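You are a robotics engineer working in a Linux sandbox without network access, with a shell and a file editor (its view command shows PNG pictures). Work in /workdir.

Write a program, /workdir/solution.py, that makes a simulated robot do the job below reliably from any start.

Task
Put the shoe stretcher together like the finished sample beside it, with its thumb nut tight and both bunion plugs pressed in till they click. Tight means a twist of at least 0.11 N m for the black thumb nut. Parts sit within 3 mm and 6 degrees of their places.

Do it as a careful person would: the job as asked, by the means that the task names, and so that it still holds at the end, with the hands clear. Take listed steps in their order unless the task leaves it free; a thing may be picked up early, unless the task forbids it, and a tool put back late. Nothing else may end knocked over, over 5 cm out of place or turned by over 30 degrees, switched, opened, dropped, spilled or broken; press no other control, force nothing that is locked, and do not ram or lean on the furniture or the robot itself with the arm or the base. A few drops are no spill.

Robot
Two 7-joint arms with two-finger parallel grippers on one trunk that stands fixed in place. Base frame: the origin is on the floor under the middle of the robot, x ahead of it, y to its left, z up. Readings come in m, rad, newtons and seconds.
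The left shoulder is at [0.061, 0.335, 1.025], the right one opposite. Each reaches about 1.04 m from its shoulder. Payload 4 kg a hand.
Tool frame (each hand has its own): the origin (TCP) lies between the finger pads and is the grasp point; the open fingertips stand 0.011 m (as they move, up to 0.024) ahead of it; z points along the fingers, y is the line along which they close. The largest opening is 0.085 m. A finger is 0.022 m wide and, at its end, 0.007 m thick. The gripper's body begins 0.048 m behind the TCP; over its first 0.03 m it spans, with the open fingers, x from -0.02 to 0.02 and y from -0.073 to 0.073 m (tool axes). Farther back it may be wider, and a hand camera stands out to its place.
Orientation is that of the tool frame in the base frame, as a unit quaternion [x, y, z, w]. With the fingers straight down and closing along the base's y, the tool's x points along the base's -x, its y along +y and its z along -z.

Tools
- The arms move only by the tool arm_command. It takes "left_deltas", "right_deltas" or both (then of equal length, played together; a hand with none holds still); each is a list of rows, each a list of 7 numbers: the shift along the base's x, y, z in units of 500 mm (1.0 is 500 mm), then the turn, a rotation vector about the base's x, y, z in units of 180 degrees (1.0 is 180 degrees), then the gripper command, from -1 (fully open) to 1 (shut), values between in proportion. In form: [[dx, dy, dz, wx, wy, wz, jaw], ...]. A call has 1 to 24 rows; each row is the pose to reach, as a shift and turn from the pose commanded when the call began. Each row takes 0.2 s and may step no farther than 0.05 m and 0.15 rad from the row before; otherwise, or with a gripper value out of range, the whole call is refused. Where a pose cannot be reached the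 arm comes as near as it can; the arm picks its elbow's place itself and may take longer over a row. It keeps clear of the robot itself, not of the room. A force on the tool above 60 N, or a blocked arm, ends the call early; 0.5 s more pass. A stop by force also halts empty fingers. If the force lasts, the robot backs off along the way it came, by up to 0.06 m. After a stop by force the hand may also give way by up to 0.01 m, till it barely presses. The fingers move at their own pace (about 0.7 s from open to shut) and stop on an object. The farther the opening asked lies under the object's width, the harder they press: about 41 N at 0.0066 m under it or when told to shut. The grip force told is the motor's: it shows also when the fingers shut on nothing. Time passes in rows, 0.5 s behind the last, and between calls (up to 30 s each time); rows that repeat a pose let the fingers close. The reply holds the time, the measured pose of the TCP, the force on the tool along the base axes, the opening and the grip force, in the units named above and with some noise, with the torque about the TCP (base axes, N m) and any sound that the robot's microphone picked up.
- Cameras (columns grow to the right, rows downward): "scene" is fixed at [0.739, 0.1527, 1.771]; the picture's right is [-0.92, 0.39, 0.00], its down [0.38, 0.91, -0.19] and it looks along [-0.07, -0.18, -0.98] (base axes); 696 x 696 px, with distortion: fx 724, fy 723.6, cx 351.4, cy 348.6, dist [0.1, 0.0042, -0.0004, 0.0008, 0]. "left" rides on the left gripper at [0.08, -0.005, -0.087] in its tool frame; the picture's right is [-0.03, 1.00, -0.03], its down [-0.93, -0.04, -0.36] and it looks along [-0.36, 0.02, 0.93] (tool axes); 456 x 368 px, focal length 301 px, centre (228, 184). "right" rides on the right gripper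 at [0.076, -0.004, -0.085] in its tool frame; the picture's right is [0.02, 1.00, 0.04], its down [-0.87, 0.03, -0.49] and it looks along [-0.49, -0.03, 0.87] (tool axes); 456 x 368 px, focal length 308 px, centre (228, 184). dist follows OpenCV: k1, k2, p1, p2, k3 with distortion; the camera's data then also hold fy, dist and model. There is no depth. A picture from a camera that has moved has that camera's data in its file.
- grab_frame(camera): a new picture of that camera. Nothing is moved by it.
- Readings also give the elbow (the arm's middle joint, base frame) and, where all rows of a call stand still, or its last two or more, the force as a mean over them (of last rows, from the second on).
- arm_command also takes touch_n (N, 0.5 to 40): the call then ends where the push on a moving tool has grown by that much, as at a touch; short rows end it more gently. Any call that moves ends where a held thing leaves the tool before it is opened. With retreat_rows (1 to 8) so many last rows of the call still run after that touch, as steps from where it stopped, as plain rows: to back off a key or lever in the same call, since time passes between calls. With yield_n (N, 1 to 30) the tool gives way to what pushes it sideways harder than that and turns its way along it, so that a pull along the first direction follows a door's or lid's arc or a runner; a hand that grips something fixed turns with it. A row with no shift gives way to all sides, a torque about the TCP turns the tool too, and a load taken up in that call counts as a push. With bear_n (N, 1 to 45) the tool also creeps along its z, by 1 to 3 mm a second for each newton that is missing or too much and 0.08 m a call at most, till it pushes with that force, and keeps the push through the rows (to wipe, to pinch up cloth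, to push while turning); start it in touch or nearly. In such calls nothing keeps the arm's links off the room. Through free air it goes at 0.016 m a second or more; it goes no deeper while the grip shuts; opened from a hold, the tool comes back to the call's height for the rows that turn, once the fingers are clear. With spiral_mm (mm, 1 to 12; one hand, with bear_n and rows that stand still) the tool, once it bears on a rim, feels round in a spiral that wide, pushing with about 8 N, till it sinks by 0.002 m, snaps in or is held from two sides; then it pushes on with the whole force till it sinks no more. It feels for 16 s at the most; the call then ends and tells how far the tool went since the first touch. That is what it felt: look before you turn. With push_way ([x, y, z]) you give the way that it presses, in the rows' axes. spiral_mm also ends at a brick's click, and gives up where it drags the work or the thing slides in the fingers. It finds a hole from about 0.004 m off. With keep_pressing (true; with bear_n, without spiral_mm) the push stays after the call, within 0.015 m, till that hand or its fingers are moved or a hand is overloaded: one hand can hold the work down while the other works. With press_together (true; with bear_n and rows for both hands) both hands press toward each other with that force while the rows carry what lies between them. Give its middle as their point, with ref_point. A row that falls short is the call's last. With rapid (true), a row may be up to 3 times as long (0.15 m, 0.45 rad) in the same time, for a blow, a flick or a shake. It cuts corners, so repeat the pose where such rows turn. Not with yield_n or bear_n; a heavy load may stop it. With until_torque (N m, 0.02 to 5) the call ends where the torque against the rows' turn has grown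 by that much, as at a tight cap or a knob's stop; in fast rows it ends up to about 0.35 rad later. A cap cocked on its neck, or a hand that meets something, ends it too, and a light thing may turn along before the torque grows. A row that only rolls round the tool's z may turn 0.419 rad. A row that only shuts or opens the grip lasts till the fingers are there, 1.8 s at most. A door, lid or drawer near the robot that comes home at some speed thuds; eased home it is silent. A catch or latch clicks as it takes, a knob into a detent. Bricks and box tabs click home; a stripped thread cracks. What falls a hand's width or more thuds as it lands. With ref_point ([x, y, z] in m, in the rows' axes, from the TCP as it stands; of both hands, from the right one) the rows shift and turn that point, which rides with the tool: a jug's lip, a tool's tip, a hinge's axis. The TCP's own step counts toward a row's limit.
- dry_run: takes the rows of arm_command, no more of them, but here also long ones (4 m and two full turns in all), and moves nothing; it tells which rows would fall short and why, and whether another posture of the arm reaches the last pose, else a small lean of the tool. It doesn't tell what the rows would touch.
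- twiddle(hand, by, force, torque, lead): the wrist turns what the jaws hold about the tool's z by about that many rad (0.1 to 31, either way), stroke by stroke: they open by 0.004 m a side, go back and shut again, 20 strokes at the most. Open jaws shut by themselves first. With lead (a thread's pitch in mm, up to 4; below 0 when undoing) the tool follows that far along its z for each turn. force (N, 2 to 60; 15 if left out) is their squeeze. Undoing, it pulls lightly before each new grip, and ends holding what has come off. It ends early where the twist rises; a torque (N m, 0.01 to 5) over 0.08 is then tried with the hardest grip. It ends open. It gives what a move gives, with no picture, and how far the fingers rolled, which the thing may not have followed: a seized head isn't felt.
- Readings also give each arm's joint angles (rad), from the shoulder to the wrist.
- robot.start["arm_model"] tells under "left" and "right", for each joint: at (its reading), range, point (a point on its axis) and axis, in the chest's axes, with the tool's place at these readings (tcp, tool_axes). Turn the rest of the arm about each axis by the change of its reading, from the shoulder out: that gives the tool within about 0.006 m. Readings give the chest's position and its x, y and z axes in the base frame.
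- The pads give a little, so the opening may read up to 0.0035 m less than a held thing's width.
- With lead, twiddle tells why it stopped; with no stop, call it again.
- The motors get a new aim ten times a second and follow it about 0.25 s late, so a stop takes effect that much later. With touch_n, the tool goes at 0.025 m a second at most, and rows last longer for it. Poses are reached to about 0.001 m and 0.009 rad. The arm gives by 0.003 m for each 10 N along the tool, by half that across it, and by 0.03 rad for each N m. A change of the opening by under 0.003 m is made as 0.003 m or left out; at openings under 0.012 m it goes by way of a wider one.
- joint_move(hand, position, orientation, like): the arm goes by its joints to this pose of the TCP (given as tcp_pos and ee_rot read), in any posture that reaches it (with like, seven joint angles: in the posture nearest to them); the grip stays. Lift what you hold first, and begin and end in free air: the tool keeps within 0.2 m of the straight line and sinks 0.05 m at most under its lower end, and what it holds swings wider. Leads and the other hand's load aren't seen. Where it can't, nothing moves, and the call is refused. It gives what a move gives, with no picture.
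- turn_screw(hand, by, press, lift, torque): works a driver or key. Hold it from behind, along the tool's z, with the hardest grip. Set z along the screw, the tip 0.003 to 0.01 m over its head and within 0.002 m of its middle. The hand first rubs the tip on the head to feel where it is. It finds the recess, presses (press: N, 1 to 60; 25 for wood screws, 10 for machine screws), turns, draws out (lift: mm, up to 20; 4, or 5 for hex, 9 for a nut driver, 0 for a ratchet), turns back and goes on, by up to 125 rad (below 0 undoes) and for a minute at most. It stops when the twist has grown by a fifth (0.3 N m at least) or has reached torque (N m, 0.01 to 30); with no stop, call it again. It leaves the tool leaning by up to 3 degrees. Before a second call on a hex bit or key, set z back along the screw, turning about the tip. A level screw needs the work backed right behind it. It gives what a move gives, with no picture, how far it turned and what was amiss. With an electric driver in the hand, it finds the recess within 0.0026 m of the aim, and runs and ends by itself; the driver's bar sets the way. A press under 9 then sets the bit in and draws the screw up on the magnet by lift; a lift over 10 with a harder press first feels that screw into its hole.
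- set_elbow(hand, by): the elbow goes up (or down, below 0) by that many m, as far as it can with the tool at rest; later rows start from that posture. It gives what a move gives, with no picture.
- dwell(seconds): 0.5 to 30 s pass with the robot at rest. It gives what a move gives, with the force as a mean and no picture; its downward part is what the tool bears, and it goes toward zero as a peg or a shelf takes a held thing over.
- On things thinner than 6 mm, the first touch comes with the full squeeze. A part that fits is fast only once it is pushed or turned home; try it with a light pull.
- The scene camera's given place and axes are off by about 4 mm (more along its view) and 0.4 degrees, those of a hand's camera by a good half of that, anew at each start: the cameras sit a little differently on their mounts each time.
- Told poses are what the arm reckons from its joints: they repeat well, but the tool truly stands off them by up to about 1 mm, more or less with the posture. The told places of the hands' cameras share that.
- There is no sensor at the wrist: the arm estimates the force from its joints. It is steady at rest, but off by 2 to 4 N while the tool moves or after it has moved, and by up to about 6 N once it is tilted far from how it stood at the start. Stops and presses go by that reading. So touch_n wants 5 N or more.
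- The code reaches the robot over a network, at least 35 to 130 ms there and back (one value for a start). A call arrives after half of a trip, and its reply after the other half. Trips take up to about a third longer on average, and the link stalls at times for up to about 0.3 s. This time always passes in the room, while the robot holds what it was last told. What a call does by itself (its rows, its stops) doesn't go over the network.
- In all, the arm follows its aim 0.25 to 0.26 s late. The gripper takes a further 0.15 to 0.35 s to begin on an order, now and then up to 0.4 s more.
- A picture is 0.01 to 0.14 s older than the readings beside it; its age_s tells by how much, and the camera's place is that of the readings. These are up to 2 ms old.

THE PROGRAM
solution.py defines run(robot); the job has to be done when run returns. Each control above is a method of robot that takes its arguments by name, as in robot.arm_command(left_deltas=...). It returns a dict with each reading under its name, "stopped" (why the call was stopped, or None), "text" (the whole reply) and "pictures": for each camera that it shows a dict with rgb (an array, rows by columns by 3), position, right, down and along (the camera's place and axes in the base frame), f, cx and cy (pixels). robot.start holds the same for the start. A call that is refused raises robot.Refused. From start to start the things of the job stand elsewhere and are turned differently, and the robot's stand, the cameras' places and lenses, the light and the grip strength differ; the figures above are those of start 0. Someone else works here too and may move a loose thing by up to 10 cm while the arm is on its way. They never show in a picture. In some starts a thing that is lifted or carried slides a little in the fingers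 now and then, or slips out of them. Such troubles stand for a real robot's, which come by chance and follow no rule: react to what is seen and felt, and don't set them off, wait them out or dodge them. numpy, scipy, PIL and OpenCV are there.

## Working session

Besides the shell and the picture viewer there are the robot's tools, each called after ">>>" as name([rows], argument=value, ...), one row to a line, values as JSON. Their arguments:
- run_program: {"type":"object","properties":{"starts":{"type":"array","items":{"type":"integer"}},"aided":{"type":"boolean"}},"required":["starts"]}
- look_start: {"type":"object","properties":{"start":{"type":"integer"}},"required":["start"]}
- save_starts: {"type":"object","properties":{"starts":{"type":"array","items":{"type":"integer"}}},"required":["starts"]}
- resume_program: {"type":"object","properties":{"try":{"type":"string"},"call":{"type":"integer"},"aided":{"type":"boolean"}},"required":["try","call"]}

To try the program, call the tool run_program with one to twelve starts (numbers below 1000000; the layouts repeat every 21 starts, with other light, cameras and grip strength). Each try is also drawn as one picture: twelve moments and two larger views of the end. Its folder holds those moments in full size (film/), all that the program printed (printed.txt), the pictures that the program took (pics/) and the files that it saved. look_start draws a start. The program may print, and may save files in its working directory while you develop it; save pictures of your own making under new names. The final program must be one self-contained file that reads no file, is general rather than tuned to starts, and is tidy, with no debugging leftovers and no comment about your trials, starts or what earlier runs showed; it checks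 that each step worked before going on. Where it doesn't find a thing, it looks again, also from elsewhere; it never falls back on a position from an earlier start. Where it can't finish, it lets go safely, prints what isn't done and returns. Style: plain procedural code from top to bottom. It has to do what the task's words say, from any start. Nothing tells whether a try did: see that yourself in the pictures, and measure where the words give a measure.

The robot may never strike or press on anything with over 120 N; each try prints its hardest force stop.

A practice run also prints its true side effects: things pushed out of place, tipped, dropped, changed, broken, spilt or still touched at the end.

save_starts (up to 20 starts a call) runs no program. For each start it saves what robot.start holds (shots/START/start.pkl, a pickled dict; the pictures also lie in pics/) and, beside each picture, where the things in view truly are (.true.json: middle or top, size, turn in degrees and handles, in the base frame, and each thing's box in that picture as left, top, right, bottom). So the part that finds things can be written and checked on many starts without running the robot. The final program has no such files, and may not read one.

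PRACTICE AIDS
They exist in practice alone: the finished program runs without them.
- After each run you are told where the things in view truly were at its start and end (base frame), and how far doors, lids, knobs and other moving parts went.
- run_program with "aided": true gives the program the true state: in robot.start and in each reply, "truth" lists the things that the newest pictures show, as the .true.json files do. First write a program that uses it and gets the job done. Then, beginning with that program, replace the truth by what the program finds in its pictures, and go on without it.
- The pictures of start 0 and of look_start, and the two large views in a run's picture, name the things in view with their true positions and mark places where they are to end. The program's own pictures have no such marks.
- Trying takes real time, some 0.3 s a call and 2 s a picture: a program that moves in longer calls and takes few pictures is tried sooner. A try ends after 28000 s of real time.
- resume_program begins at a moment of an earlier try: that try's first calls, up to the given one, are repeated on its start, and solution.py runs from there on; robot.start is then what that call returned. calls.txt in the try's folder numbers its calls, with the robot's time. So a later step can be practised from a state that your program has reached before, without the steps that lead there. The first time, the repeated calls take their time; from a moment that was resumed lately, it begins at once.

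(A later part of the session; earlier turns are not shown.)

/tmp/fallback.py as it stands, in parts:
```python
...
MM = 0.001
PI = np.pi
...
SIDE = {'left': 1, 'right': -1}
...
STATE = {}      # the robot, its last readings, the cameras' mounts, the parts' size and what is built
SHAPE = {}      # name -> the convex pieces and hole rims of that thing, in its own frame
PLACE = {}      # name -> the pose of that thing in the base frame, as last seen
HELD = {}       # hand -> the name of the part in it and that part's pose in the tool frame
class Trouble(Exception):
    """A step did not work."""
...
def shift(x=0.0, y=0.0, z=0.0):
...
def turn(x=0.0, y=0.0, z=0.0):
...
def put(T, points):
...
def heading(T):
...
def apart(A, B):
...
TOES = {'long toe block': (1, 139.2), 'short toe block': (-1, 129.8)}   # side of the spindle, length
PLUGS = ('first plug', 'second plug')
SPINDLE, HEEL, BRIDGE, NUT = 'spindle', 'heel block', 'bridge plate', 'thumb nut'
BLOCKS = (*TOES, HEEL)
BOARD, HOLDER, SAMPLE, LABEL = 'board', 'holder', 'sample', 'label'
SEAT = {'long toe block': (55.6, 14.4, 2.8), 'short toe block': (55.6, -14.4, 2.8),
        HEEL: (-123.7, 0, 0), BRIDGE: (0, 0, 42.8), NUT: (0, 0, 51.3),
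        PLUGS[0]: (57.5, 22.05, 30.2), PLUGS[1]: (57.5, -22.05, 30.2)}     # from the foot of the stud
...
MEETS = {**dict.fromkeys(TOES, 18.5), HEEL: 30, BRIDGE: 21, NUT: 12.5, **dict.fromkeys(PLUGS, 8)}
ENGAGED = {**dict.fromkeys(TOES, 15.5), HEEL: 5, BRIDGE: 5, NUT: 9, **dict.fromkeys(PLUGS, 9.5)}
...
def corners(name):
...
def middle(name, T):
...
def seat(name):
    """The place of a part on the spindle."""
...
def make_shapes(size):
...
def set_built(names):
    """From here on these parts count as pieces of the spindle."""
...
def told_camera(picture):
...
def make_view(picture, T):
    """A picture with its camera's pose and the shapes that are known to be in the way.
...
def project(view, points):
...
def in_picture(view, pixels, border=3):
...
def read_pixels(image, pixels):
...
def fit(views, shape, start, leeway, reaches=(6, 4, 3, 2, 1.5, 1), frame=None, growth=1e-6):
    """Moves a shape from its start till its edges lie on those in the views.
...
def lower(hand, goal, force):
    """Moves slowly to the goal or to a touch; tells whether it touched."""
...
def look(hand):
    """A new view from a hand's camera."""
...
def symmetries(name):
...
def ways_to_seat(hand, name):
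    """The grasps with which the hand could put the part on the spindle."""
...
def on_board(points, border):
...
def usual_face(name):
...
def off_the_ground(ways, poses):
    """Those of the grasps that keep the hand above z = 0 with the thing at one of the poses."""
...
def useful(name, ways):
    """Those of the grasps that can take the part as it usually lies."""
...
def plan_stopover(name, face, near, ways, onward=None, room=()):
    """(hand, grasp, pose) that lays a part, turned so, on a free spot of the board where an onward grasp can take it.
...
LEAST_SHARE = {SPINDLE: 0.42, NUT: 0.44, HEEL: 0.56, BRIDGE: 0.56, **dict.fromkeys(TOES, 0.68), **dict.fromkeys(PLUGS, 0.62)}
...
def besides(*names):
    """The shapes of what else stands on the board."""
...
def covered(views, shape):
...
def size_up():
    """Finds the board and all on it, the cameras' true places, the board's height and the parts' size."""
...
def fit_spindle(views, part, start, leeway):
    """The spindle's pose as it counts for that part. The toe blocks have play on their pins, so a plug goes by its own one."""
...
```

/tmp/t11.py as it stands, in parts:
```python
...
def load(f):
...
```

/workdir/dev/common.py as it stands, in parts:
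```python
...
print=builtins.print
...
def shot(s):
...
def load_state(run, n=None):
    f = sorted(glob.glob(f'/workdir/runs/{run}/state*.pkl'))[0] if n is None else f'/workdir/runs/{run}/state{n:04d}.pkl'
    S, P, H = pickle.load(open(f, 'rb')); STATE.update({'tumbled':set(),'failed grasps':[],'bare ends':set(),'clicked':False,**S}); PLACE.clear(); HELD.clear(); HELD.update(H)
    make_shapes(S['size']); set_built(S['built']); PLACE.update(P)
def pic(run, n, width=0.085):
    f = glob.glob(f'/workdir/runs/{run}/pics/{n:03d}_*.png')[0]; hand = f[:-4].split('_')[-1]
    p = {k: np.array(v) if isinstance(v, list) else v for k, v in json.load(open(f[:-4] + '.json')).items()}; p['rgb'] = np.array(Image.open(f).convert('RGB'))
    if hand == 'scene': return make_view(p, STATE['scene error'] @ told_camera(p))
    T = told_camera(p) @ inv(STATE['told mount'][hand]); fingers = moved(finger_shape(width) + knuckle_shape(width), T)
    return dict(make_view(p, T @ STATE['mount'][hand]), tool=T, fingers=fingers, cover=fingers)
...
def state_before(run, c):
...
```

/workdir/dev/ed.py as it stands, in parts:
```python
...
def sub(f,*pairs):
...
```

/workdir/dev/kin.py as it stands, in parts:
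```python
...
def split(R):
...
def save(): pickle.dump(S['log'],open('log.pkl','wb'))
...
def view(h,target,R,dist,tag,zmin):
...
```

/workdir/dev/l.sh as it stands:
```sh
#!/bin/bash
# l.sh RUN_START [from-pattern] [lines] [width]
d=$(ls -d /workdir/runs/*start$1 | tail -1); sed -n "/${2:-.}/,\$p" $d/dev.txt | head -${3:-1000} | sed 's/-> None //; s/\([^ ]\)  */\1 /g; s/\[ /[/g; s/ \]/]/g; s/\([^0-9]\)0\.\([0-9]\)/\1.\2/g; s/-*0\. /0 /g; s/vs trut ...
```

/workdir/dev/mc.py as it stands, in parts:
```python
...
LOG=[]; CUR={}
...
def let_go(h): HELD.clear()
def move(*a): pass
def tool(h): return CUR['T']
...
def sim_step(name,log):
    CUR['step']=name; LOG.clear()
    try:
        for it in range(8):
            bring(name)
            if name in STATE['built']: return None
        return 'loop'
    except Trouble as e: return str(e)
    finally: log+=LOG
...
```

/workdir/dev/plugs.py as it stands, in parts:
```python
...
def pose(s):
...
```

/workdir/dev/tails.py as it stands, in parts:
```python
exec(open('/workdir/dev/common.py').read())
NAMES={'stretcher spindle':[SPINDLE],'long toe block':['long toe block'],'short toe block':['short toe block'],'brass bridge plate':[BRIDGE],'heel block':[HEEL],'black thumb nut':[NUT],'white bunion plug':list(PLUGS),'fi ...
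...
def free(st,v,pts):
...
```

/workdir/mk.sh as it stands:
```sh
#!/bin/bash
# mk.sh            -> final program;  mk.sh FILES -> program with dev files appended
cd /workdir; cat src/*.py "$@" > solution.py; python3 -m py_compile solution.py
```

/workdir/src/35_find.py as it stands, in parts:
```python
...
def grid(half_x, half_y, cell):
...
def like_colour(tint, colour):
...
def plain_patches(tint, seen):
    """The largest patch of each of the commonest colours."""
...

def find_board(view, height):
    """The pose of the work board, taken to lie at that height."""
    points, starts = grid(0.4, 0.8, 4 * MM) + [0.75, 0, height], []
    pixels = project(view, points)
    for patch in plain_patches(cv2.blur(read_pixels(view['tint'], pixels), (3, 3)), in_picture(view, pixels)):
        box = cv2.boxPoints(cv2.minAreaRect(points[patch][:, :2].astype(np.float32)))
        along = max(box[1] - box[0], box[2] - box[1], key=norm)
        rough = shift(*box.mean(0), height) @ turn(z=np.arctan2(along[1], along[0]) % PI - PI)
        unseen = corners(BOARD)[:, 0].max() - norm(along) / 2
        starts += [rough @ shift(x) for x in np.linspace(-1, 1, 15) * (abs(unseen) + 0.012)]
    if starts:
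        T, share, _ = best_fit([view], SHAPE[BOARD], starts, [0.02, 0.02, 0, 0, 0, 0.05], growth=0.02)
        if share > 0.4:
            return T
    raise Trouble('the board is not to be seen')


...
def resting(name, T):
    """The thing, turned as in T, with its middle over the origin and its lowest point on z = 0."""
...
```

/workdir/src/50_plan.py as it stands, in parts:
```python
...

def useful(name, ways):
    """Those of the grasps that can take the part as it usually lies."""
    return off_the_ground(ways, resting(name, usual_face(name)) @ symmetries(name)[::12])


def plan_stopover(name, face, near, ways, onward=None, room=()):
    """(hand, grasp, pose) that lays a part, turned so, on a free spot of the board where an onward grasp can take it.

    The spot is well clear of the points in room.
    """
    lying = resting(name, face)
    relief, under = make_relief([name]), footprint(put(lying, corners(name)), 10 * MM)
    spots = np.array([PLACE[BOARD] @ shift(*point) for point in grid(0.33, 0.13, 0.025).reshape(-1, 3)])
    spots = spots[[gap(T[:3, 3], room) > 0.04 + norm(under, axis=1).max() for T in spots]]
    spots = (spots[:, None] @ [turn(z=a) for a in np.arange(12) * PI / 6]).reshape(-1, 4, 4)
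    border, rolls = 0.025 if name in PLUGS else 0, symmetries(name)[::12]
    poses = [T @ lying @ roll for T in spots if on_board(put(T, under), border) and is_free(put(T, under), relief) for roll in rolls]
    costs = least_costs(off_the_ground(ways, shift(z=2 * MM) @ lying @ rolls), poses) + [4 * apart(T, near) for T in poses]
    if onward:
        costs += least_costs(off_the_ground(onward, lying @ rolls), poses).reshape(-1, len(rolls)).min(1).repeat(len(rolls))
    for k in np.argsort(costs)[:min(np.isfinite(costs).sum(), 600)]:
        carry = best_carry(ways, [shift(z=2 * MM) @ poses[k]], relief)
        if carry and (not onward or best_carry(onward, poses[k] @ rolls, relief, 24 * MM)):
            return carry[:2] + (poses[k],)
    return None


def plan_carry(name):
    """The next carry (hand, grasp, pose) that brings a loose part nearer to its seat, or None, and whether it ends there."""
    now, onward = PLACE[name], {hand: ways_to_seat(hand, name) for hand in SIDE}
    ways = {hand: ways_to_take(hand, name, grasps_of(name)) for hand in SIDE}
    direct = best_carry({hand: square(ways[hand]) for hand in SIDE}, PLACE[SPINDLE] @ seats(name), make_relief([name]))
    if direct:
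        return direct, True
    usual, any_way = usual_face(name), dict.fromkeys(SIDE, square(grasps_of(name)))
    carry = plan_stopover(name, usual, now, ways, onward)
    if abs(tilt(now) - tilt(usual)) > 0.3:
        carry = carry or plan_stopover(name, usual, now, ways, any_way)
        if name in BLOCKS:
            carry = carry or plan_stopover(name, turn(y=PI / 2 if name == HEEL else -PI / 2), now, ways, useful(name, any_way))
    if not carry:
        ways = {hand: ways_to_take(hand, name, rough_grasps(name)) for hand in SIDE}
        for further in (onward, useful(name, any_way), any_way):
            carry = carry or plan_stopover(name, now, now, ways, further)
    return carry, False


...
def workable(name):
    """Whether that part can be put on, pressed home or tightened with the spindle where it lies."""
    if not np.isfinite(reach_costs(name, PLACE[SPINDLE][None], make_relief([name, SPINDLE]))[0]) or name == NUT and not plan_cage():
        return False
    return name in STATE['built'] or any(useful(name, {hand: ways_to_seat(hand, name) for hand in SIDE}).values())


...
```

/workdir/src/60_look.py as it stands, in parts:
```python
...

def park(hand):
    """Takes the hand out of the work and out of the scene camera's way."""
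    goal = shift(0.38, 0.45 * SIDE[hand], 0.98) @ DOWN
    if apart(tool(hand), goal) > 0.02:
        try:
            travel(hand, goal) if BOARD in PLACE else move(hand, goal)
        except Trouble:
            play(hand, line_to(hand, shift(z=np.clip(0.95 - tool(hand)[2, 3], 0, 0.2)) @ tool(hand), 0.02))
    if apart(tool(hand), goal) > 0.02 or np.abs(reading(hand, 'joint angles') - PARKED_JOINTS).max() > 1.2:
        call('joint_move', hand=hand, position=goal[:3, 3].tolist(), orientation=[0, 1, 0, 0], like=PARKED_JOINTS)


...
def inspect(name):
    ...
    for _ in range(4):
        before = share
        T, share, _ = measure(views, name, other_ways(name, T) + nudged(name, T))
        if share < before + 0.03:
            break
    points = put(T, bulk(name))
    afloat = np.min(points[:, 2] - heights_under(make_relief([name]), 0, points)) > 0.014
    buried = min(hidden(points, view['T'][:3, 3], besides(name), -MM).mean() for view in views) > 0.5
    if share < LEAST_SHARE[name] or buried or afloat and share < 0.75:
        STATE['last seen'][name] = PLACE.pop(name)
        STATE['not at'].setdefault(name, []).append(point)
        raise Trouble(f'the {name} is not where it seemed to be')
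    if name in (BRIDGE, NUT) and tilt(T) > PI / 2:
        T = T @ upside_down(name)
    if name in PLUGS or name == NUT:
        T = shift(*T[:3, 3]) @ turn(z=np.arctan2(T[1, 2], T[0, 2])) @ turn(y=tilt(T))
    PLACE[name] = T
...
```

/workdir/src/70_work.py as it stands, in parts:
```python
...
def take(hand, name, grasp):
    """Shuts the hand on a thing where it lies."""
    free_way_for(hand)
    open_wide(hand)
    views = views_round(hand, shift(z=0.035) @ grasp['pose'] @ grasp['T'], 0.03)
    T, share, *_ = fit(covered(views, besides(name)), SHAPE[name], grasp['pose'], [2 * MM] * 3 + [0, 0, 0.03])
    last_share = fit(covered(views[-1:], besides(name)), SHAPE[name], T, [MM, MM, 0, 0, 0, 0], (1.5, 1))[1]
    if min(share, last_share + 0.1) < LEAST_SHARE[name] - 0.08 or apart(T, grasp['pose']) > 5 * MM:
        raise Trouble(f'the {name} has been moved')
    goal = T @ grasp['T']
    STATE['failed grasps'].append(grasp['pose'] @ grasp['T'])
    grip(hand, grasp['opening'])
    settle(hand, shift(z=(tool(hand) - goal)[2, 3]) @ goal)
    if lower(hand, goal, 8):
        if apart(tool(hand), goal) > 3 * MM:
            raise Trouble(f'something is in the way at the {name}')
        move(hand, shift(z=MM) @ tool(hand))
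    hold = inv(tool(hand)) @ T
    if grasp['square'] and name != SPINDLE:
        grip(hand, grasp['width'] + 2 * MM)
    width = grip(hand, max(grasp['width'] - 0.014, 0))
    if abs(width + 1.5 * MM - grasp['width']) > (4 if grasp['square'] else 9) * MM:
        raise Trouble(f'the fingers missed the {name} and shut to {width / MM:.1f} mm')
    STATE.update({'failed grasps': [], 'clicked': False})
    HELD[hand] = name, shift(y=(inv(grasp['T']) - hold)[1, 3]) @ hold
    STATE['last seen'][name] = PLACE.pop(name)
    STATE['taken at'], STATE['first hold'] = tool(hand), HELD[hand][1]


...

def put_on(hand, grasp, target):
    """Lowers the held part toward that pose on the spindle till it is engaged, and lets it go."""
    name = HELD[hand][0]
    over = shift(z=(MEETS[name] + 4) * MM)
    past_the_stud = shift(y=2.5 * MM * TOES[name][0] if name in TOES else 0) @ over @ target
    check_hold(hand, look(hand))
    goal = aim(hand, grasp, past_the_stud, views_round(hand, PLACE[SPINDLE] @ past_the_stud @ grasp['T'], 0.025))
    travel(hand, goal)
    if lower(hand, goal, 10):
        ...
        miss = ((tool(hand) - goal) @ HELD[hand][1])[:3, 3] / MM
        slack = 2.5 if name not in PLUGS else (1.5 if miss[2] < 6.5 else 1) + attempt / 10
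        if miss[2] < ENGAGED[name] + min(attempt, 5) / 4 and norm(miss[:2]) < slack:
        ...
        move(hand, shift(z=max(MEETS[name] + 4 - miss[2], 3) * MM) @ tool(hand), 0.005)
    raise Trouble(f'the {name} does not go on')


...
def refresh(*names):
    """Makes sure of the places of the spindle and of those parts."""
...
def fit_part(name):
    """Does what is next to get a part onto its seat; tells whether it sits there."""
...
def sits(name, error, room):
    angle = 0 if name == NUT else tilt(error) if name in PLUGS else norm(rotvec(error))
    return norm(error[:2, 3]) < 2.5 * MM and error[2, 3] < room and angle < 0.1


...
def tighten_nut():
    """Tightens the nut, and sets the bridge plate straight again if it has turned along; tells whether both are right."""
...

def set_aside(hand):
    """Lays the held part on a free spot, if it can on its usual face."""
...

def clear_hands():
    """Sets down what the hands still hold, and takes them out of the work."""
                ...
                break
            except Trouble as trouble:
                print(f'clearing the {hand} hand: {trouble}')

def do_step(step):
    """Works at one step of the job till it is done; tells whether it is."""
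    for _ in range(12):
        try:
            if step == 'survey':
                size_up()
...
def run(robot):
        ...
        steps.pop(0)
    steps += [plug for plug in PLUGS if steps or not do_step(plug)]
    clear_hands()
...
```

View /workdir/v/a.png

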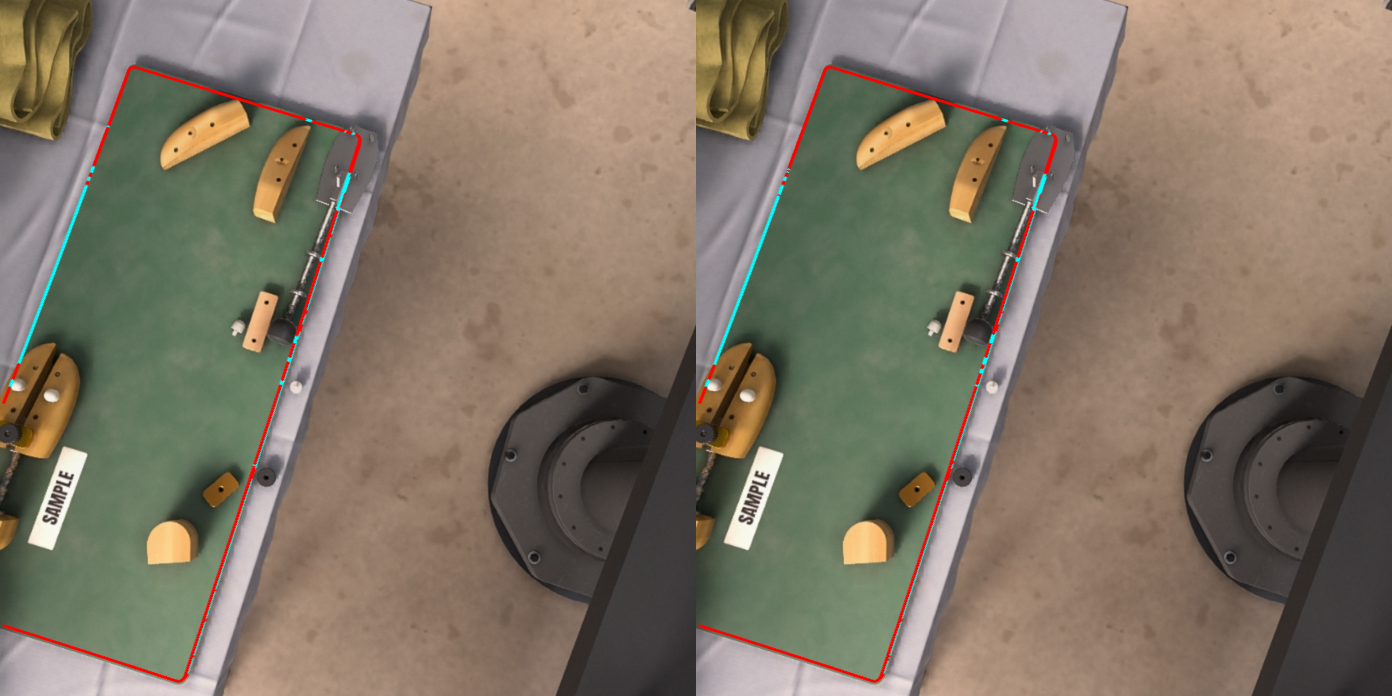

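```bash
cd /workdir && dev/l.sh 900001 . 22 260; cat > /tmp/t1.py <<'P'
exec(open('/workdir/dev/common.py').read())
for f in sorted(glob.glob('/workdir/runs/0[345]*/state00[0-9][0-9].pkl')):
    run=f.split('/')[-2]
    if f!=sorted(glob.glob(f'/workdir/runs/{run}/state*.pkl'))[0]: continue
    S,P,H=pickle.load(open(f,'rb')); E=S['scene error']; p=P[BOARD][:3,3]
    d=(put(E,p)-p)*1000
    print(run[-9:],np.round(d[:2]),round(np.degrees(heading(E)),1),end=' | ')
P
python3 /tmp/t1.py
```

```text
size_up() #0 t=.0
   #2 joint_move left [379.9 449.7 980.1] r[.4 -179.9 .4] F[-.2 .8 1.2] M[-.42 -.24 -.18] q[-1.325 .819 -1.73 1.885 .808 1.47 2.555] []
 note_missing() -> . +sample [914. 301.] +label [845. 355.] +spindle [680 -158.] +long [757. -160.] +short toe [884. -142.] +heel block [685. 341.] +holder [704. 46.] +bridge plate [659. 264.] +thumb nut [613. 227.] +first plug [626. 106.] +second plug [728. 7
 inspect(spindle) #9 t=27.4
  measure(spindle) -> ([680.7 -149.9 727.6] r[0 0 -87.3], .5151, .9878) share .52 moved [-8.2 .6 -2.4] r[0 0 -.1] o001
  measure(spindle) -> ([679.9 -148.8 728.4] r[0 0 -87.1], .6295, 1.001) share .63 moved [-1.2 -.8 .8] r[0 0 .2] o002
  measure(spindle) -> ([679.8 -148.8 728.5] r[0 0 -87.1], .6306, 1.001) share .63 moved [-.1 -1. .1] r[0 0 -.9] o003
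 inspect -> .
 measure(spindle) -> ([679.8 -148.8 728.5] r[0 0 -87.1], .6292, 1.001) share .63 moved [0 0 0.] r[0 0 0.] o004
 measure(spindle) -> ([679.8 -148.8 728.5] r[0 0 -87.1], .6267, 1) share .63 moved [0 0 -0.] r[0 0 -0.] o005
 measure(spindle) -> ([679.8 -148.7 728.5] r[0 0 -87.1], .6281, .9995) share .63 moved [0 0 .1] r[0 0 -0.] o006
 note_missing() -> . +sample [912. 310.] +label [843. 365.] +long [756. -151.] +short toe [884. -133.] +heel block [682. 351.] +holder [702. 55.] +bridge plate [657. 273.] +thumb nut [610 235.] +first plug [623. 116.] +second plug [727. 79.]
 note_missing() -> .
fit_part(long) #22 t=62.2
 note_missing() -> .
 inspect(long) #23 t=62.2
  measure(long) -> ([756.9 -150.2 727.5] r[0 0 -85.9], .9351, 1) share .94 moved [0 0 .1] r[0 0 .3] o007
  measure(long) -> ([756.9 -150.2 727.5] r[0 0 -85.9], .9361, 1) share .94 moved [0 0 .1] r[0 0 .3] o008
 inspect -> .
 plan_stopover(long, [0 0 0.] r[0 0 0.], [756.9 -150.2 727.5] r[0 0 -85.9]) -> (right, G<[-8. 5.5 33.1] r[0 178.6 22.4] c2.2 o58>, [765.2 -149.8 728.5] r[0 0 -113.4])
 take(right, long, G<[-8. 5.5 33.1] r[0 178.6 22.4] c2.2 o58>) #32 t=84.2
  lower 8N -> False left [-.2 -.4 .2] dF [-.1 1.1 -.3] #49
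art300006 [-1. -2.] -0.1 | art300007 [ 3. -0.] 0.1 | art300008 [1. 9.] -0.1 | art300009 [-4.  1.] 0.3 | art300010 [-3. -2.] -0.1 | art300011 [ -5. -10.] -0.0 | art300012 [8. 6.] 0.3 | art300013 [7. 7.] -0.1 | art300014 [-3.  5.] 0.1 | art300017 [ 3. -2.] 0.1 | art300038 [ 3. -3.] 0.1 | art300059 [-3.  3.] 0.1 | art300015 [0. 8.] -0.1 | art300016 [-2.  5.] 0.0 | art300018 [-3. -1.] -0.2 | art300019 [8. 1.] 0.2 | art300020 [-8. -4.] -0.2 | art300021 [7. 5.] -0.0 | art300022 [9. 2.] 0.2 | art300023 [-3. -2.] -0.0 | art300024 [ 7. -5.] 0.1 | art300025 [ 8. -8.] -0.1 | art300026 [12.  1.] 0.1 | art300031 [-2.  3.] 0.3 | art300010 [-3. -3.] -0.1 | art300011 [ -5. -10.] -0.0 | art300013 [7. 7.] -0.0 | art300019 [8. 1.] 0.1 | art300022 [8. 2.] 0.2 | art300025 [ 7. -8.] -0.1 | art511002 [-4. -2.] 0.1 | art511003 [-2.  4.] 0.1 | art511004 [ 3. -1.] 0.0 | art511005 [ 3. -3.] -0.1 | art511006 [-7.  0.] 0.0 | art511007 [2. 5.] -0.2 | art511008 [-1.  1.] -0.1 | art511009 [ 3. -3.] 0.0 | art511010 [-7. -3.] 0.0 | art511012 [-2. -5.] 0.1 | art620008 [  2. -10.] -0.0 | art620003 [1. 1.] -0.1 | art620006 [ -4. -10.] -0.0 | art620007 [2. 2.] -0.2 | art620008 [  1. -10.] 0.1 | art730002 [ 6. -2.] 0.1 | art730002 [ 6. -2.] 0.1 | art730003 [-1. -1.] -0.0 | art730005 [2. 4.] 0.0 | art730007 [-4. -0.] 0.1 | art730010 [ 1. -4.] -0.2 | art730012 [ 0. -2.] 0.1 | art740001 [-2.  2.] 0.1 | art740002 [6. 0.] 0.1 | art740003 [1. 3.] 0.2 | art740004 [ -1. -10.] -0.0 | art740005 [-8. -8.] 0.1 | art740006 [ 1. -6.] -0.3 | art740007 [-1. -3.] 0.1 | art740008 [-4.  3.] 0.0 | art740009 [-5. -4.] 0.3 | art740010 [-5.  1.] -0.1 | art740011 [7. 1.] 0.0 | art740012 [5. 2.] -0.0 | art750002 [-14.   4.] 0.0 | art750006 [ 4. -7.] -0.0 | art900001 [-2.  9.] 0.1 | art900009 [-5.  5.] -0.1 | art900013 [ 2. -2.] -0.0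 | art900022 [ 5. -2.] -0.1 | art900024 [-8. -6.] 0.1 | art900027 [3. 3.] 0.3 | art900028 [ 0. -3.] 0.1 | art900035 [3. 2.] 0.1 | art900051 [-20.  -9.] 0.1 | art900052 [-2.  3.] -0.0 | art900071 [-2. -5.] 0.4 | art900077 [-2.  0.] -0.3 | 
```

```bash
cd /workdir && cat > /tmp/t1.py <<'P'
exec(open('/workdir/dev/common.py').read())
run='054_start900001'
load_state(run); h=PLACE[BOARD][2,3]; STATE['scene error']=np.eye(4)
v=pic(run,25)
keep=best_fit
def best_fit(views,shape,starts,*a,**k):
    rs=sorted((fit(views,shape,s,*a,**k)+(i//15,) for i,s in enumerate(starts)),key=lambda r:-r[3]); seen=[]
    for r in rs:
        if all(apart(r[0],s)>0.005 for s in seen) and len(seen)<3: seen.append(r[0]); print('     ',np.round(r[0][:2,3]*1000),np.round(r[1:],3))
    return rs[0][:3]
for dh in (0,1e-4,0.001,-0.002):
    T=find_board(v,h+dh); print(dh,np.round(T[:3,3]*1000))
points=grid(0.4, 0.8, 4 * MM) + [0.75, 0, h]; pixels=project(v,points)
ps=[p*255 for p in plain_patches(cv2.blur(read_pixels(v['tint'], pixels), (3, 3)), in_picture(v, pixels))]
Image.fromarray(np.hstack([read_pixels(v['rgb'],pixels)]+[np.dstack([p]*3) for p in ps]).astype(np.uint8)).save('v/a.png')
P
python3 /tmp/t1.py
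```

```text
      [774. 138.] [  0.736   1.011 706.138   3.   ]
      [811. 142.] [  0.732   1.01  669.416   1.   ]
      [813. 124.] [  0.63    1.006 500.11    1.   ]
0 [774. 138. 729.]
      [811. 142.] [  0.733   1.01  670.159   1.   ]
      [813. 124.] [  0.631   1.006 502.761   1.   ]
      [847. 146.] [ 0.264  1.011 82.167  2.   ]
0.0001 [811. 142. 729.]
      [811. 142.] [  0.734   1.009 673.178   1.   ]
      [847. 146.] [ 0.259  1.01  79.081  2.   ]
      [837. 160.] [ 0.212  0.97  54.078  2.   ]
0.001 [811. 142. 730.]
      [811. 142.] [  0.734   1.012 672.562   1.   ]
      [813. 123.] [  0.638   1.008 513.258   1.   ]
      [839. 125.] [ 0.257  0.96  81.321  2.   ]
-0.002 [811. 142. 727.]
```

View /workdir/v/a.png

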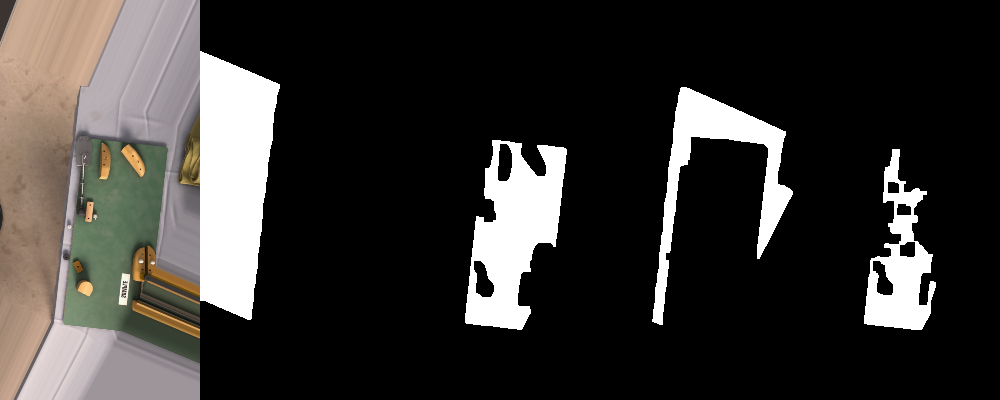

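```bash
cd /workdir && cat dev/ed.py && cat > /tmp/e1.py <<'P'
exec(open('dev/ed.py').read())
sub('35','''def find_board(view, height):''','''def colour_ends(view, T):
    """How much more of the board's colour lies just inside its edges than just outside, with the board at that pose."""
    points = grid(0.41, 0.2, 3 * MM)
    depth, pixels = (corners(BOARD).max(0) - np.abs(points))[..., :2].min(2), project(view, put(T, points))
    tint, seen = read_pixels(view['tint'], pixels), in_picture(view, pixels)
    alike = like_colour(tint, np.median(tint[seen & (depth > 0)], 0))
    return np.sign(depth)[alike & seen & (np.abs(depth) < 0.018)].sum()


def find_board(view, height):''',
('''    if starts:
''','''    raise Trouble('the board is not to be seen')'''),
'''    fits = [fit([view], SHAPE[BOARD], start, [0.02, 0.02, 0, 0, 0, 0.05], growth=0.02) for start in starts]
    found = [(merit * colour_ends(view, T), T) for T, share, _, merit in fits if share > 0.4]
    if not found:
    ''')
P
python3 /tmp/e1.py; sed -n '/^def find_board/,/^def ground/p' src/35_find.py | tail -12
```

```text
import sys
def sub(f,*pairs):
    import glob
    f=glob.glob(f'/workdir/src/{f}*')[0] if f[0].isdigit() else f
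    s=open(f).read()
    for a,b in zip(pairs[::2],pairs[1::2]):
        if isinstance(a,tuple):
            i=s.index(a[0]); j=s.index(a[1],i+1) if a[1] else len(s); s=s[:i]+b+s[j:]
        else:
            assert s.count(a)==1,(s.count(a),a); s=s.replace(a,b)
    open(f,'w').write(s)
        box = cv2.boxPoints(cv2.minAreaRect(points[patch][:, :2].astype(np.float32)))
        along = max(box[1] - box[0], box[2] - box[1], key=norm)
        rough = shift(*box.mean(0), height) @ turn(z=np.arctan2(along[1], along[0]) % PI - PI)
        unseen = corners(BOARD)[:, 0].max() - norm(along) / 2
        starts += [rough @ shift(x) for x in np.linspace(-1, 1, 15) * (abs(unseen) + 0.012)]
    fits = [fit([view], SHAPE[BOARD], start, [0.02, 0.02, 0, 0, 0, 0.05], growth=0.02) for start in starts]
    found = [(merit * colour_ends(view, T), T) for T, share, _, merit in fits if share > 0.4]
    if not found:
        raise Trouble('the board is not to be seen')


def ground(point):
```

```bash
cd /workdir && cat > /tmp/e1.py <<'P'
exec(open('dev/ed.py').read())
sub('35','''        raise Trouble('the board is not to be seen')
''','''        raise Trouble('the board is not to be seen')
    return max(found, key=lambda sighting: sighting[0])[1]
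''')
P
python3 /tmp/e1.py; cat > /tmp/t2.py <<'P'
exec(open('/workdir/dev/common.py').read())
import os
ss=sorted(int(d) for d in os.listdir('/workdir/shots') if d.isdigit())[int(sys.argv[1])::2]
make_shapes(1.0); bad=0; worst=[]
for s in ss:
    st,th=shot(s); p=st['pictures']['scene']; v=make_view(p,told_camera(p))
    b=[t for t in th if 'work board' in t['name']]
    if not b: continue
    c=np.array(b[0]['centre']); h=c[2]+0.0045
    try: T=find_board(v,h)
    except Trouble as e: print(s,e); continue
    d=norm(T[:2,3]-c[:2])
    m=fit([v],SHAPE[BOARD],T,[0.02,0.02,0,0,0,0.05],growth=0.02)[3]*colour_ends(v,T)
    riv=0
    for x,y in ((0,-.04),(0,-.03),(0,-.02),(0,.02),(0,.03),(.02,0),(-.02,0),(.04,0),(-.04,0)):
        R,sh,_,me=fit([v],SHAPE[BOARD],T@shift(x,y),[0.02,0.02,0,0,0,0.05],growth=0.02)
        if sh>0.4 and apart(R,T)>0.008: riv=max(riv,me*colour_ends(v,R)/m)
    worst.append((round(riv,2),s))
    if d>0.02: print(s,'off',round(d*1000))
print(len(ss),sorted(worst)[-5:])
P
(timeout 550 python3 /tmp/t2.py 0 & timeout 550 python3 /tmp/t2.py 1; wait)
```

```text
900051 off 22
64 [(np.float64(0.67), 900039), (np.float64(0.68), 900055), (np.float64(0.71), 900021), (np.float64(0.72), 39), (np.float64(0.88), 9)]
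65 [(np.float64(0.68), 900044), (np.float64(0.71), 900034), (np.float64(0.77), 900024), (np.float64(0.82), 30), (np.float64(0.86), 24)]
```

```bash
cd /workdir && cat dev/res.py && cat > /tmp/e1.py <<'P'
exec(open('dev/ed.py').read())
sub('50',('def useful(name, ways):','def plan_stopover'),'''def useful(name, ways, face):
    """Those of the grasps that can take the part from that face, or lay it on it."""
    return off_the_ground(ways, resting(name, face) @ symmetries(name)[::12])


def righting_steps(name):
    """The faces over which a tumbled block is turned upright, the last step first, each with the face that comes next."""
    if name == HEEL:
        return [(turn(y=PI / 2), turn()), (turn(x=PI / 2), turn(y=PI / 2)), (turn(x=-PI / 2), turn(y=PI / 2))]
    return [(turn(y=-PI / 2), turn())] if name in TOES else []


''',
'''        if name in BLOCKS:
            carry = carry or plan_stopover(name, turn(y=PI / 2 if name == HEEL else -PI / 2), now, ways, useful(name, any_way))
''','''        for face, next_face in righting_steps(name):
            carry = carry or plan_stopover(name, face, now, ways, useful(name, any_way, next_face))
''',
'(onward, useful(name, any_way), any_way)','(onward, useful(name, any_way, usual), any_way)',
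'''    return name in STATE['built'] or any(useful(name, {hand: ways_to_seat(hand, name) for hand in SIDE}).values())''',
'''    if name in STATE['built']:
        return True
    return any(useful(name, {hand: ways_to_seat(hand, name) for hand in SIDE}, usual_face(name)).values())''')
sub('60','''def park(hand):''','''def least_share(name, T):
    """How well a thing at that pose has to show from close by. A white plug is faint on the cloth beside the board."""
    return LEAST_SHARE[name] - 0.15 * (name in PLUGS and not on_board(T[None, :3, 3], 0))


def park(hand):''',
'if share < LEAST_SHARE[name] or buried','if share < least_share(name, T) or buried')
sub('70','< LEAST_SHARE[name] - 0.08 or','< least_share(name, T) - 0.08 or',
'''def put_on(hand, grasp, target):''','''def comes_free(hand, height):
    """Draws the held part up again, and tells whether it came free. A plug that lifts the work is in its hole, and goes back."""
    name, touch = HELD[hand][0], tool(hand)
    move(hand, shift(z=height) @ touch, 0.005)
    if name in PLUGS:
        views = covered([look(hand)], besides(SPINDLE))
        if fit_spindle(views, name, PLACE[SPINDLE], [2 * MM, 2 * MM, 0, 0, 0, 0.005])[1] < LEAST_SHARE[SPINDLE] - 0.05:
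            lower(hand, touch, 12)
            return False
    return True


def put_on(hand, grasp, target):''',
("        slack = 2.5 if name not in PLUGS","    raise Trouble(f'the {name} does not go on')"),
'''        slack = 2.5 if name not in PLUGS or miss[2] < 6 else (1.5 if miss[2] < 7 else 1) + attempt / 10
        engaged = miss[2] < ENGAGED[name] + min(attempt, 5) / 4 and norm(miss[:2]) < slack
        if engaged or not comes_free(hand, max(MEETS[name] + 4 - miss[2], 3) * MM):
            let_go(hand)
            return
''',
'norm(error[:2, 3]) < 2.5 * MM and error','norm(error[:2, 3]) < 2.8 * MM and error',
'''def set_aside(hand):''','''def check_heel():
    """The heel only stands astride the rod, so it is looked at again when all else is done, and put right if need be."""
    if HEEL in STATE['built']:
        refresh()
        set_built([part for part in STATE['built'] if part != HEEL])
        PLACE[HEEL] = PLACE[SPINDLE] @ seat(HEEL)
    return fit_part(HEEL)


def set_aside(hand):''',
('    for _ in range(12):\n        try:\n            if step','        except Trouble as trouble:\n            print(f\'{step}'),
'''    for _ in range(16):
        try:
            if step == 'survey':
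                size_up()
                return True
            if fit_part(step) if step in SEAT else tighten_nut() if step == 'tightening' else check_heel():
                return True
''',
"steps += [plug for plug in PLUGS if steps or not do_step(plug)]","steps += [step for step in (*PLUGS, 'check of the heel') if steps or not do_step(step)]")
P
python3 /tmp/e1.py && ./mk.sh && python3 dev/lint.py; cat > /tmp/t1.py <<'P'
exec(open('/workdir/dev/mc.py').read().split("if sys.argv[0]")[0])
run='054_start900001'
load_state(run); h=PLACE[BOARD][2,3]; STATE['scene error']=np.eye(4); print(find_board(pic(run,25),h)[:3,3])
def lay_down(hand,pose): PLACE[CUR['n']]=pose; HELD.clear(); LOG.append(('L' if CUR['sq'] else 'R')+str(np.round(pose[2,:3],1)))
state_before('054_start900027',442); log=[]; print(sim_step(HEEL,log),log)
for roll in np.radians([0,12,25,38,50,65,78,90,-20,-45,-70]):
    state_before('054_start900027',442); log=[]
    PLACE[HEEL]=shift(*middle(HEEL,PLACE[HEEL])[:2],PLACE[BOARD][2,3])@turn(z=np.random.uniform(0,6.3))@resting(HEEL,turn(y=-PI/2)@turn(z=roll))
    t=time.time(); print(round(np.degrees(roll)),sim_step(HEEL,log),log,round(time.time()-t),flush=True)
P
timeout 560 python3 /tmp/t1.py
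```

```text
_run2 = run
def run(robot):
    robot.start['pictures'] = {h: robot.grab_frame(camera=h)['pictures'][h] for h in SIDE}
    _run2(robot)
unused set()
long lines []
[0.8108 0.1419 0.7285]
None ['L[ 0.  1. -0.]', 'L[-0.  0.  1.]', '.']
0 None ['L[ 0.  1. -0.]', 'L[-0.  0.  1.]', '.'] 2
12 None ['L[ 0. -1.  0.]', 'L[-1.  0. -0.]', '.'] 3
25 None ['.'] 0
38 None ['L[-0. -1. -0.]', '.'] 2
50 None ['L[ 0. -1.  0.]', 'L[-1.  0. -0.]', '.'] 3
65 None ['L[-1.  0. -0.]', '.'] 1
78 None ['L[-1.  0.  0.]', '.'] 1
90 None ['L[-1.  0. -0.]', '.'] 1
-20 None ['L[-0.  0.  1.]', '.'] 1
-45 None ['L[-0.  1.  0.]', 'L[-1. -0. -0.]', '.'] 2
-70 None ['L[-1. -0. -0.]', '.'] 1
```

```bash
cd /workdir && cat dev/trace.py | cut -c1-220; ls runs/054_start900071/state*.pkl | tail -2; tail -4 runs/054_start900071/calls.txt
```

```text
# ================= tracing
import traceback
DEV.update(depth=0, fits=[], t0=time.time())
def brief(a):
    if isinstance(a, np.ndarray) and a.shape == (4, 4): return show(a)
    if isinstance(a, (str, bool, np.bool_, int)) or a is None: return str(a)
    if isinstance(a, (float, np.floating)): return f'{a:.4g}'
    if isinstance(a, tuple): return '(' + ', '.join(brief(x) for x in a[:4]) + ')'
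    if isinstance(a, dict) and 'width' in a: return f"G<{show(a['T'])} c{a['cost']:.1f} o{a.get('opening', 0) * 1000:.0f}>"
    return '.'
_fit = fit
def fit(views, shape, start, *a, **k):
    r = _fit(views, shape, start, *a, **k); DEV['fits'].append((views, shape, start, r)); del DEV['fits'][:-400]
    return r
def truth_note(name, T):
    try:
        Ts = [truth_pose(name, DEV['truth'], k) for k in range(sum('plug' in t['name'] for t in DEV['truth']) if name in PLUGS else 1)]
        X = min(Ts, key=lambda X: apart(X, T)); return ' vs truth ' + str(np.round((middle(name, T) - middle(name, X)) * 1000, 1))
    except Exception: return ''
def traced(fn, quiet=False):
    f = globals()[fn]
    def g(*a, **k):
        head = ' ' * DEV['depth'] + f'{fn}({", ".join(x for x in map(brief, a) if x != ".")})'
        if not quiet: print(f'{head} #{DEV["calls"]} t={STATE.get("readings", {}).get("clock")} real={time.time() - DEV["t0"]:.0f}')
        DEV['depth'] += 1; DEV['fits'] = []; before = dict(PLACE); held = dict(HELD)
        if fn in ('fit_part', 'tighten_nut'):
            pickle.dump(({k: v for k, v in STATE.items() if k not in ('robot', 'readings')}, PLACE, HELD), open(f'state{DEV["calls"]:04d}.pkl', 'wb'))
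        r = 'RAISED'
        try:
            r = f(*a, **k); return r
        finally:
            DEV['depth'] -= 1; fits = DEV['fits']; note = ''
            if fn in ('measure', 'off_seat', 'check_hold', 'sight_spindle', 'take') and fits:
                if fn == 'off_seat': fits = fits[-4:] if a[0] != BRIDGE else fits[-12:]
                views, shape, start, (T, share, gr, _) = fits[0] if fn == 'take' else max(fits, key=lambda x: x[3][3])
                if fn == 'check_hold': views, shape, start, (_, share, gr, _) = fits[0]; T = views[0]['tool'] @ HELD[a[0]][1]
                note = f' share {share:.2f} moved {show(inv(start) @ T)}' + truth_note(SPINDLE if fn == 'sight_spindle' else HELD[a[0]][0] if fn == 'check_hold' else [x for x in a if isinstance(x, str)][-1], T)
                DEV['n'] += 1; note += f' o{DEV["n"]:03d}'
                cv2.imwrite(f'o{DEV["n"]:03d}_{fn}.jpg', np.hstack([overlay(v, [(shape, T)]) for v in (views if fn in ('off_seat',) else views[-1:])])[..., ::-1], [1, 80])
            if fn in ('find', 'forget_moved', 'note_missing'):
                note = ''.join(f' -{n}' for n in before if n not in PLACE) + ''.join(f' +{n} {np.round(PLACE[n][:2, 3] * 1000)}' for n in PLACE if n not in before and fn != 'find')
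            if note or r is not None: print(f'{head if quiet else " " * DEV["depth"] + fn} -> {brief(r)}{note}')
    globals()[fn] = g
for fn in 'size_up fit_part tighten_nut inspect take put_on lay_down slide_spindle press_home straighten off_seat clear_hands'.split(): traced(fn)
for fn in 'measure check_hold sight_spindle forget_moved note_missing plan_slide plan_stopover press try_twist'.split(): traced(fn, True)
_lower = lower
def lower(hand, goal, force):
    f0 = reading(hand, 'ft_force'); r = _lower(hand, goal, force)
    print(' ' * DEV['depth'] + f'lower {force}N -> {r} left {np.round((tool(hand) - goal)[:3, 3] * 1000, 1)} dF {np.round(reading(hand, "ft_force") - f0, 1)} #{DEV["calls"]}')
    return r
_aim = aim
def aim(hand, *a):
    g = _aim(hand, *a); print('   miss', np.round(PLACE[SPINDLE][:3, :3].T @ ((tool(hand) - g) @ HELD[hand][1])[:3, 3] / MM, 1)); return g
_follow = follow
def follow(hand, poses):
    try: return _follow(hand, poses)
    except Trouble:
        print('  FOLLOW', hand, 'at', show(tool(hand)), np.round(posture(hand, tool(hand)), 2), 'goal', show(poses[-1]), np.round(posture(hand, poses[-1]), 2), reading(hand, 'joint angles')); raise
def call(control, **a):
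    r = _call(control, **a); DEV['calls'] += 1
    if r.get('truth'): DEV['truth'] = r['truth']
    if control in ('twiddle', 'joint_move') or 'heard' in r['text'] or (r.get('stopped') and 'touch_n' not in a):
        h = a.get('hand') or ('left' if 'left_deltas' in a else 'right')
        print(f'   #{DEV["calls"]} {control} {h} {show(tool(h))} F{reading(h, "ft_force")} M{reading(h, "ft_torque")} q{reading(h, "joint angles")}', [l[:150] for l in r['text'].split('\n') if not l.startswith(('left', '
    if control == 'arm_command':
        d = a.get('right_deltas') or a.get('left_deltas')
        if len(d) in (2, 3) and min(abs(d[-1][5] * PI + .03), abs(d[-1][5] * PI + .06)) < .0005: print('   stroke', reading('right', 'ft_torque')[2], reading('left', 'ft_force'))
    return r
_run = run
def run(robot):
    try: _run(robot)
    except Exception: print(traceback.format_exc())
    print('END calls', DEV['calls'], 'clock', STATE['readings']['clock'], 'real', round(time.time() - DEV['t0']))
    lines = open('dev.txt').read().split('\n')
    builtins.print('\n'.join(l[:110] for l in lines if l.startswith(('Not done', 'The shoe', 'END', 'Traceback')) or l.split(':')[0] in ['survey', 'tightening', *SEAT]))
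runs/054_start900071/state0709.pkl
runs/054_start900071/state0831.pkl
944 1684.7 s grab_frame
945 1689.3 s arm_command
946 1694.6 s arm_command
947 1699.2 s arm_command
```

```bash
cd /workdir && cat > dev/mkres.py <<'P'
import sys,base64
run,n,extra,steps=sys.argv[1:5]
b=base64.b64encode(open(f'/workdir/runs/{run}/state{int(n):04d}.pkl','rb').read()).decode()
open('/tmp/res2.py','w').write(f'''
import base64
def _run(robot):
    S, P, H = pickle.loads(base64.b64decode("{b}"))
    STATE.update(S); STATE.update(robot=robot, readings=dict(robot.start)); PLACE.clear(); HELD.clear()
    make_shapes(S['size']); PLACE.update(P); set_built(S['built'] + {extra})
    STATE['measured'].discard(SPINDLE)
    print([do_step(s) for s in {steps}]); clear_hands()
''')
P
sed -i "s/\['survey', 'tightening', \*SEAT\]/['survey', 'tightening', 'check of the heel', *SEAT]/" dev/trace.py
python3 dev/mkres.py 054_start900071 831 "[PLUGS[1]]" "['check of the heel']" && ./mk.sh dev/hook.py dev/trace.py /tmp/res2.py && python3 -c "import solution"
```

```text
(no output)
```

>>> resume_program(try="054_start900071", call=947)

```text
start 900071: the program ran to its end; ended at 3627 s after 1299 calls; force stops 0; side effects: none; picture: runs/055_start900071/film.png
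truly, at the start (base frame, m): stretcher spindle middle [0.713, -0.03, 0.769], turned -78.0 degrees; long toe block middle [0.742, -0.344, 0.757], turned -155.0 degrees; short toe block middle [0.608, -0.314, 0.757], turned 105.0 degrees; brass bridge plate middle [0.604, 0.127, 0.74], turned -161.0 degrees; heel block middle [0.719, 0.192, 0.762], turned 166.0 degrees; black thumb nut middle [0.541, -0.008, 0.743], turned 149.0 degrees; white bunion plug middle [0.617, -0.065, 0.744], turned 135.0 degrees; white bunion plug middle [0.533, -0.216, 0.744], turned -28.0 degrees
truly, at the end (base frame, m): stretcher spindle middle [0.654, -0.214, 0.766], turned -7.0 degrees; long toe block middle [0.773, -0.203, 0.765], turned -6.0 degrees; short toe block middle [0.762, -0.252, 0.765], turned -7.0 degrees; brass bridge plate middle [0.717, -0.221, 0.787], turned -7.0 degrees; heel block middle [0.592, -0.207, 0.762], turned -7.0 degrees; black thumb nut middle [0.716, -0.222, 0.798], turned 7.0 degrees; white bunion plug middle [0.779, -0.206, 0.776], turned -93.0 degrees; white bunion plug middle [0.774, -0.251, 0.776], turned -73.0 degrees
truly, parts that move: white left trainer tongue turns from 0 (shut) to 150 (open) degrees: 132.3 at the start, 132.3 to 132.3 on the way, 132.3 at the end
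check of the heel: the heel block is not on the spindle
check of the heel: the robot refused arm_command: row 1 steps farther than a row can; nothing moved
check of the heel: the spindle has been moved
check of the heel: the spindle has been moved
END calls 1297 clock 3627.2 real 4642
```

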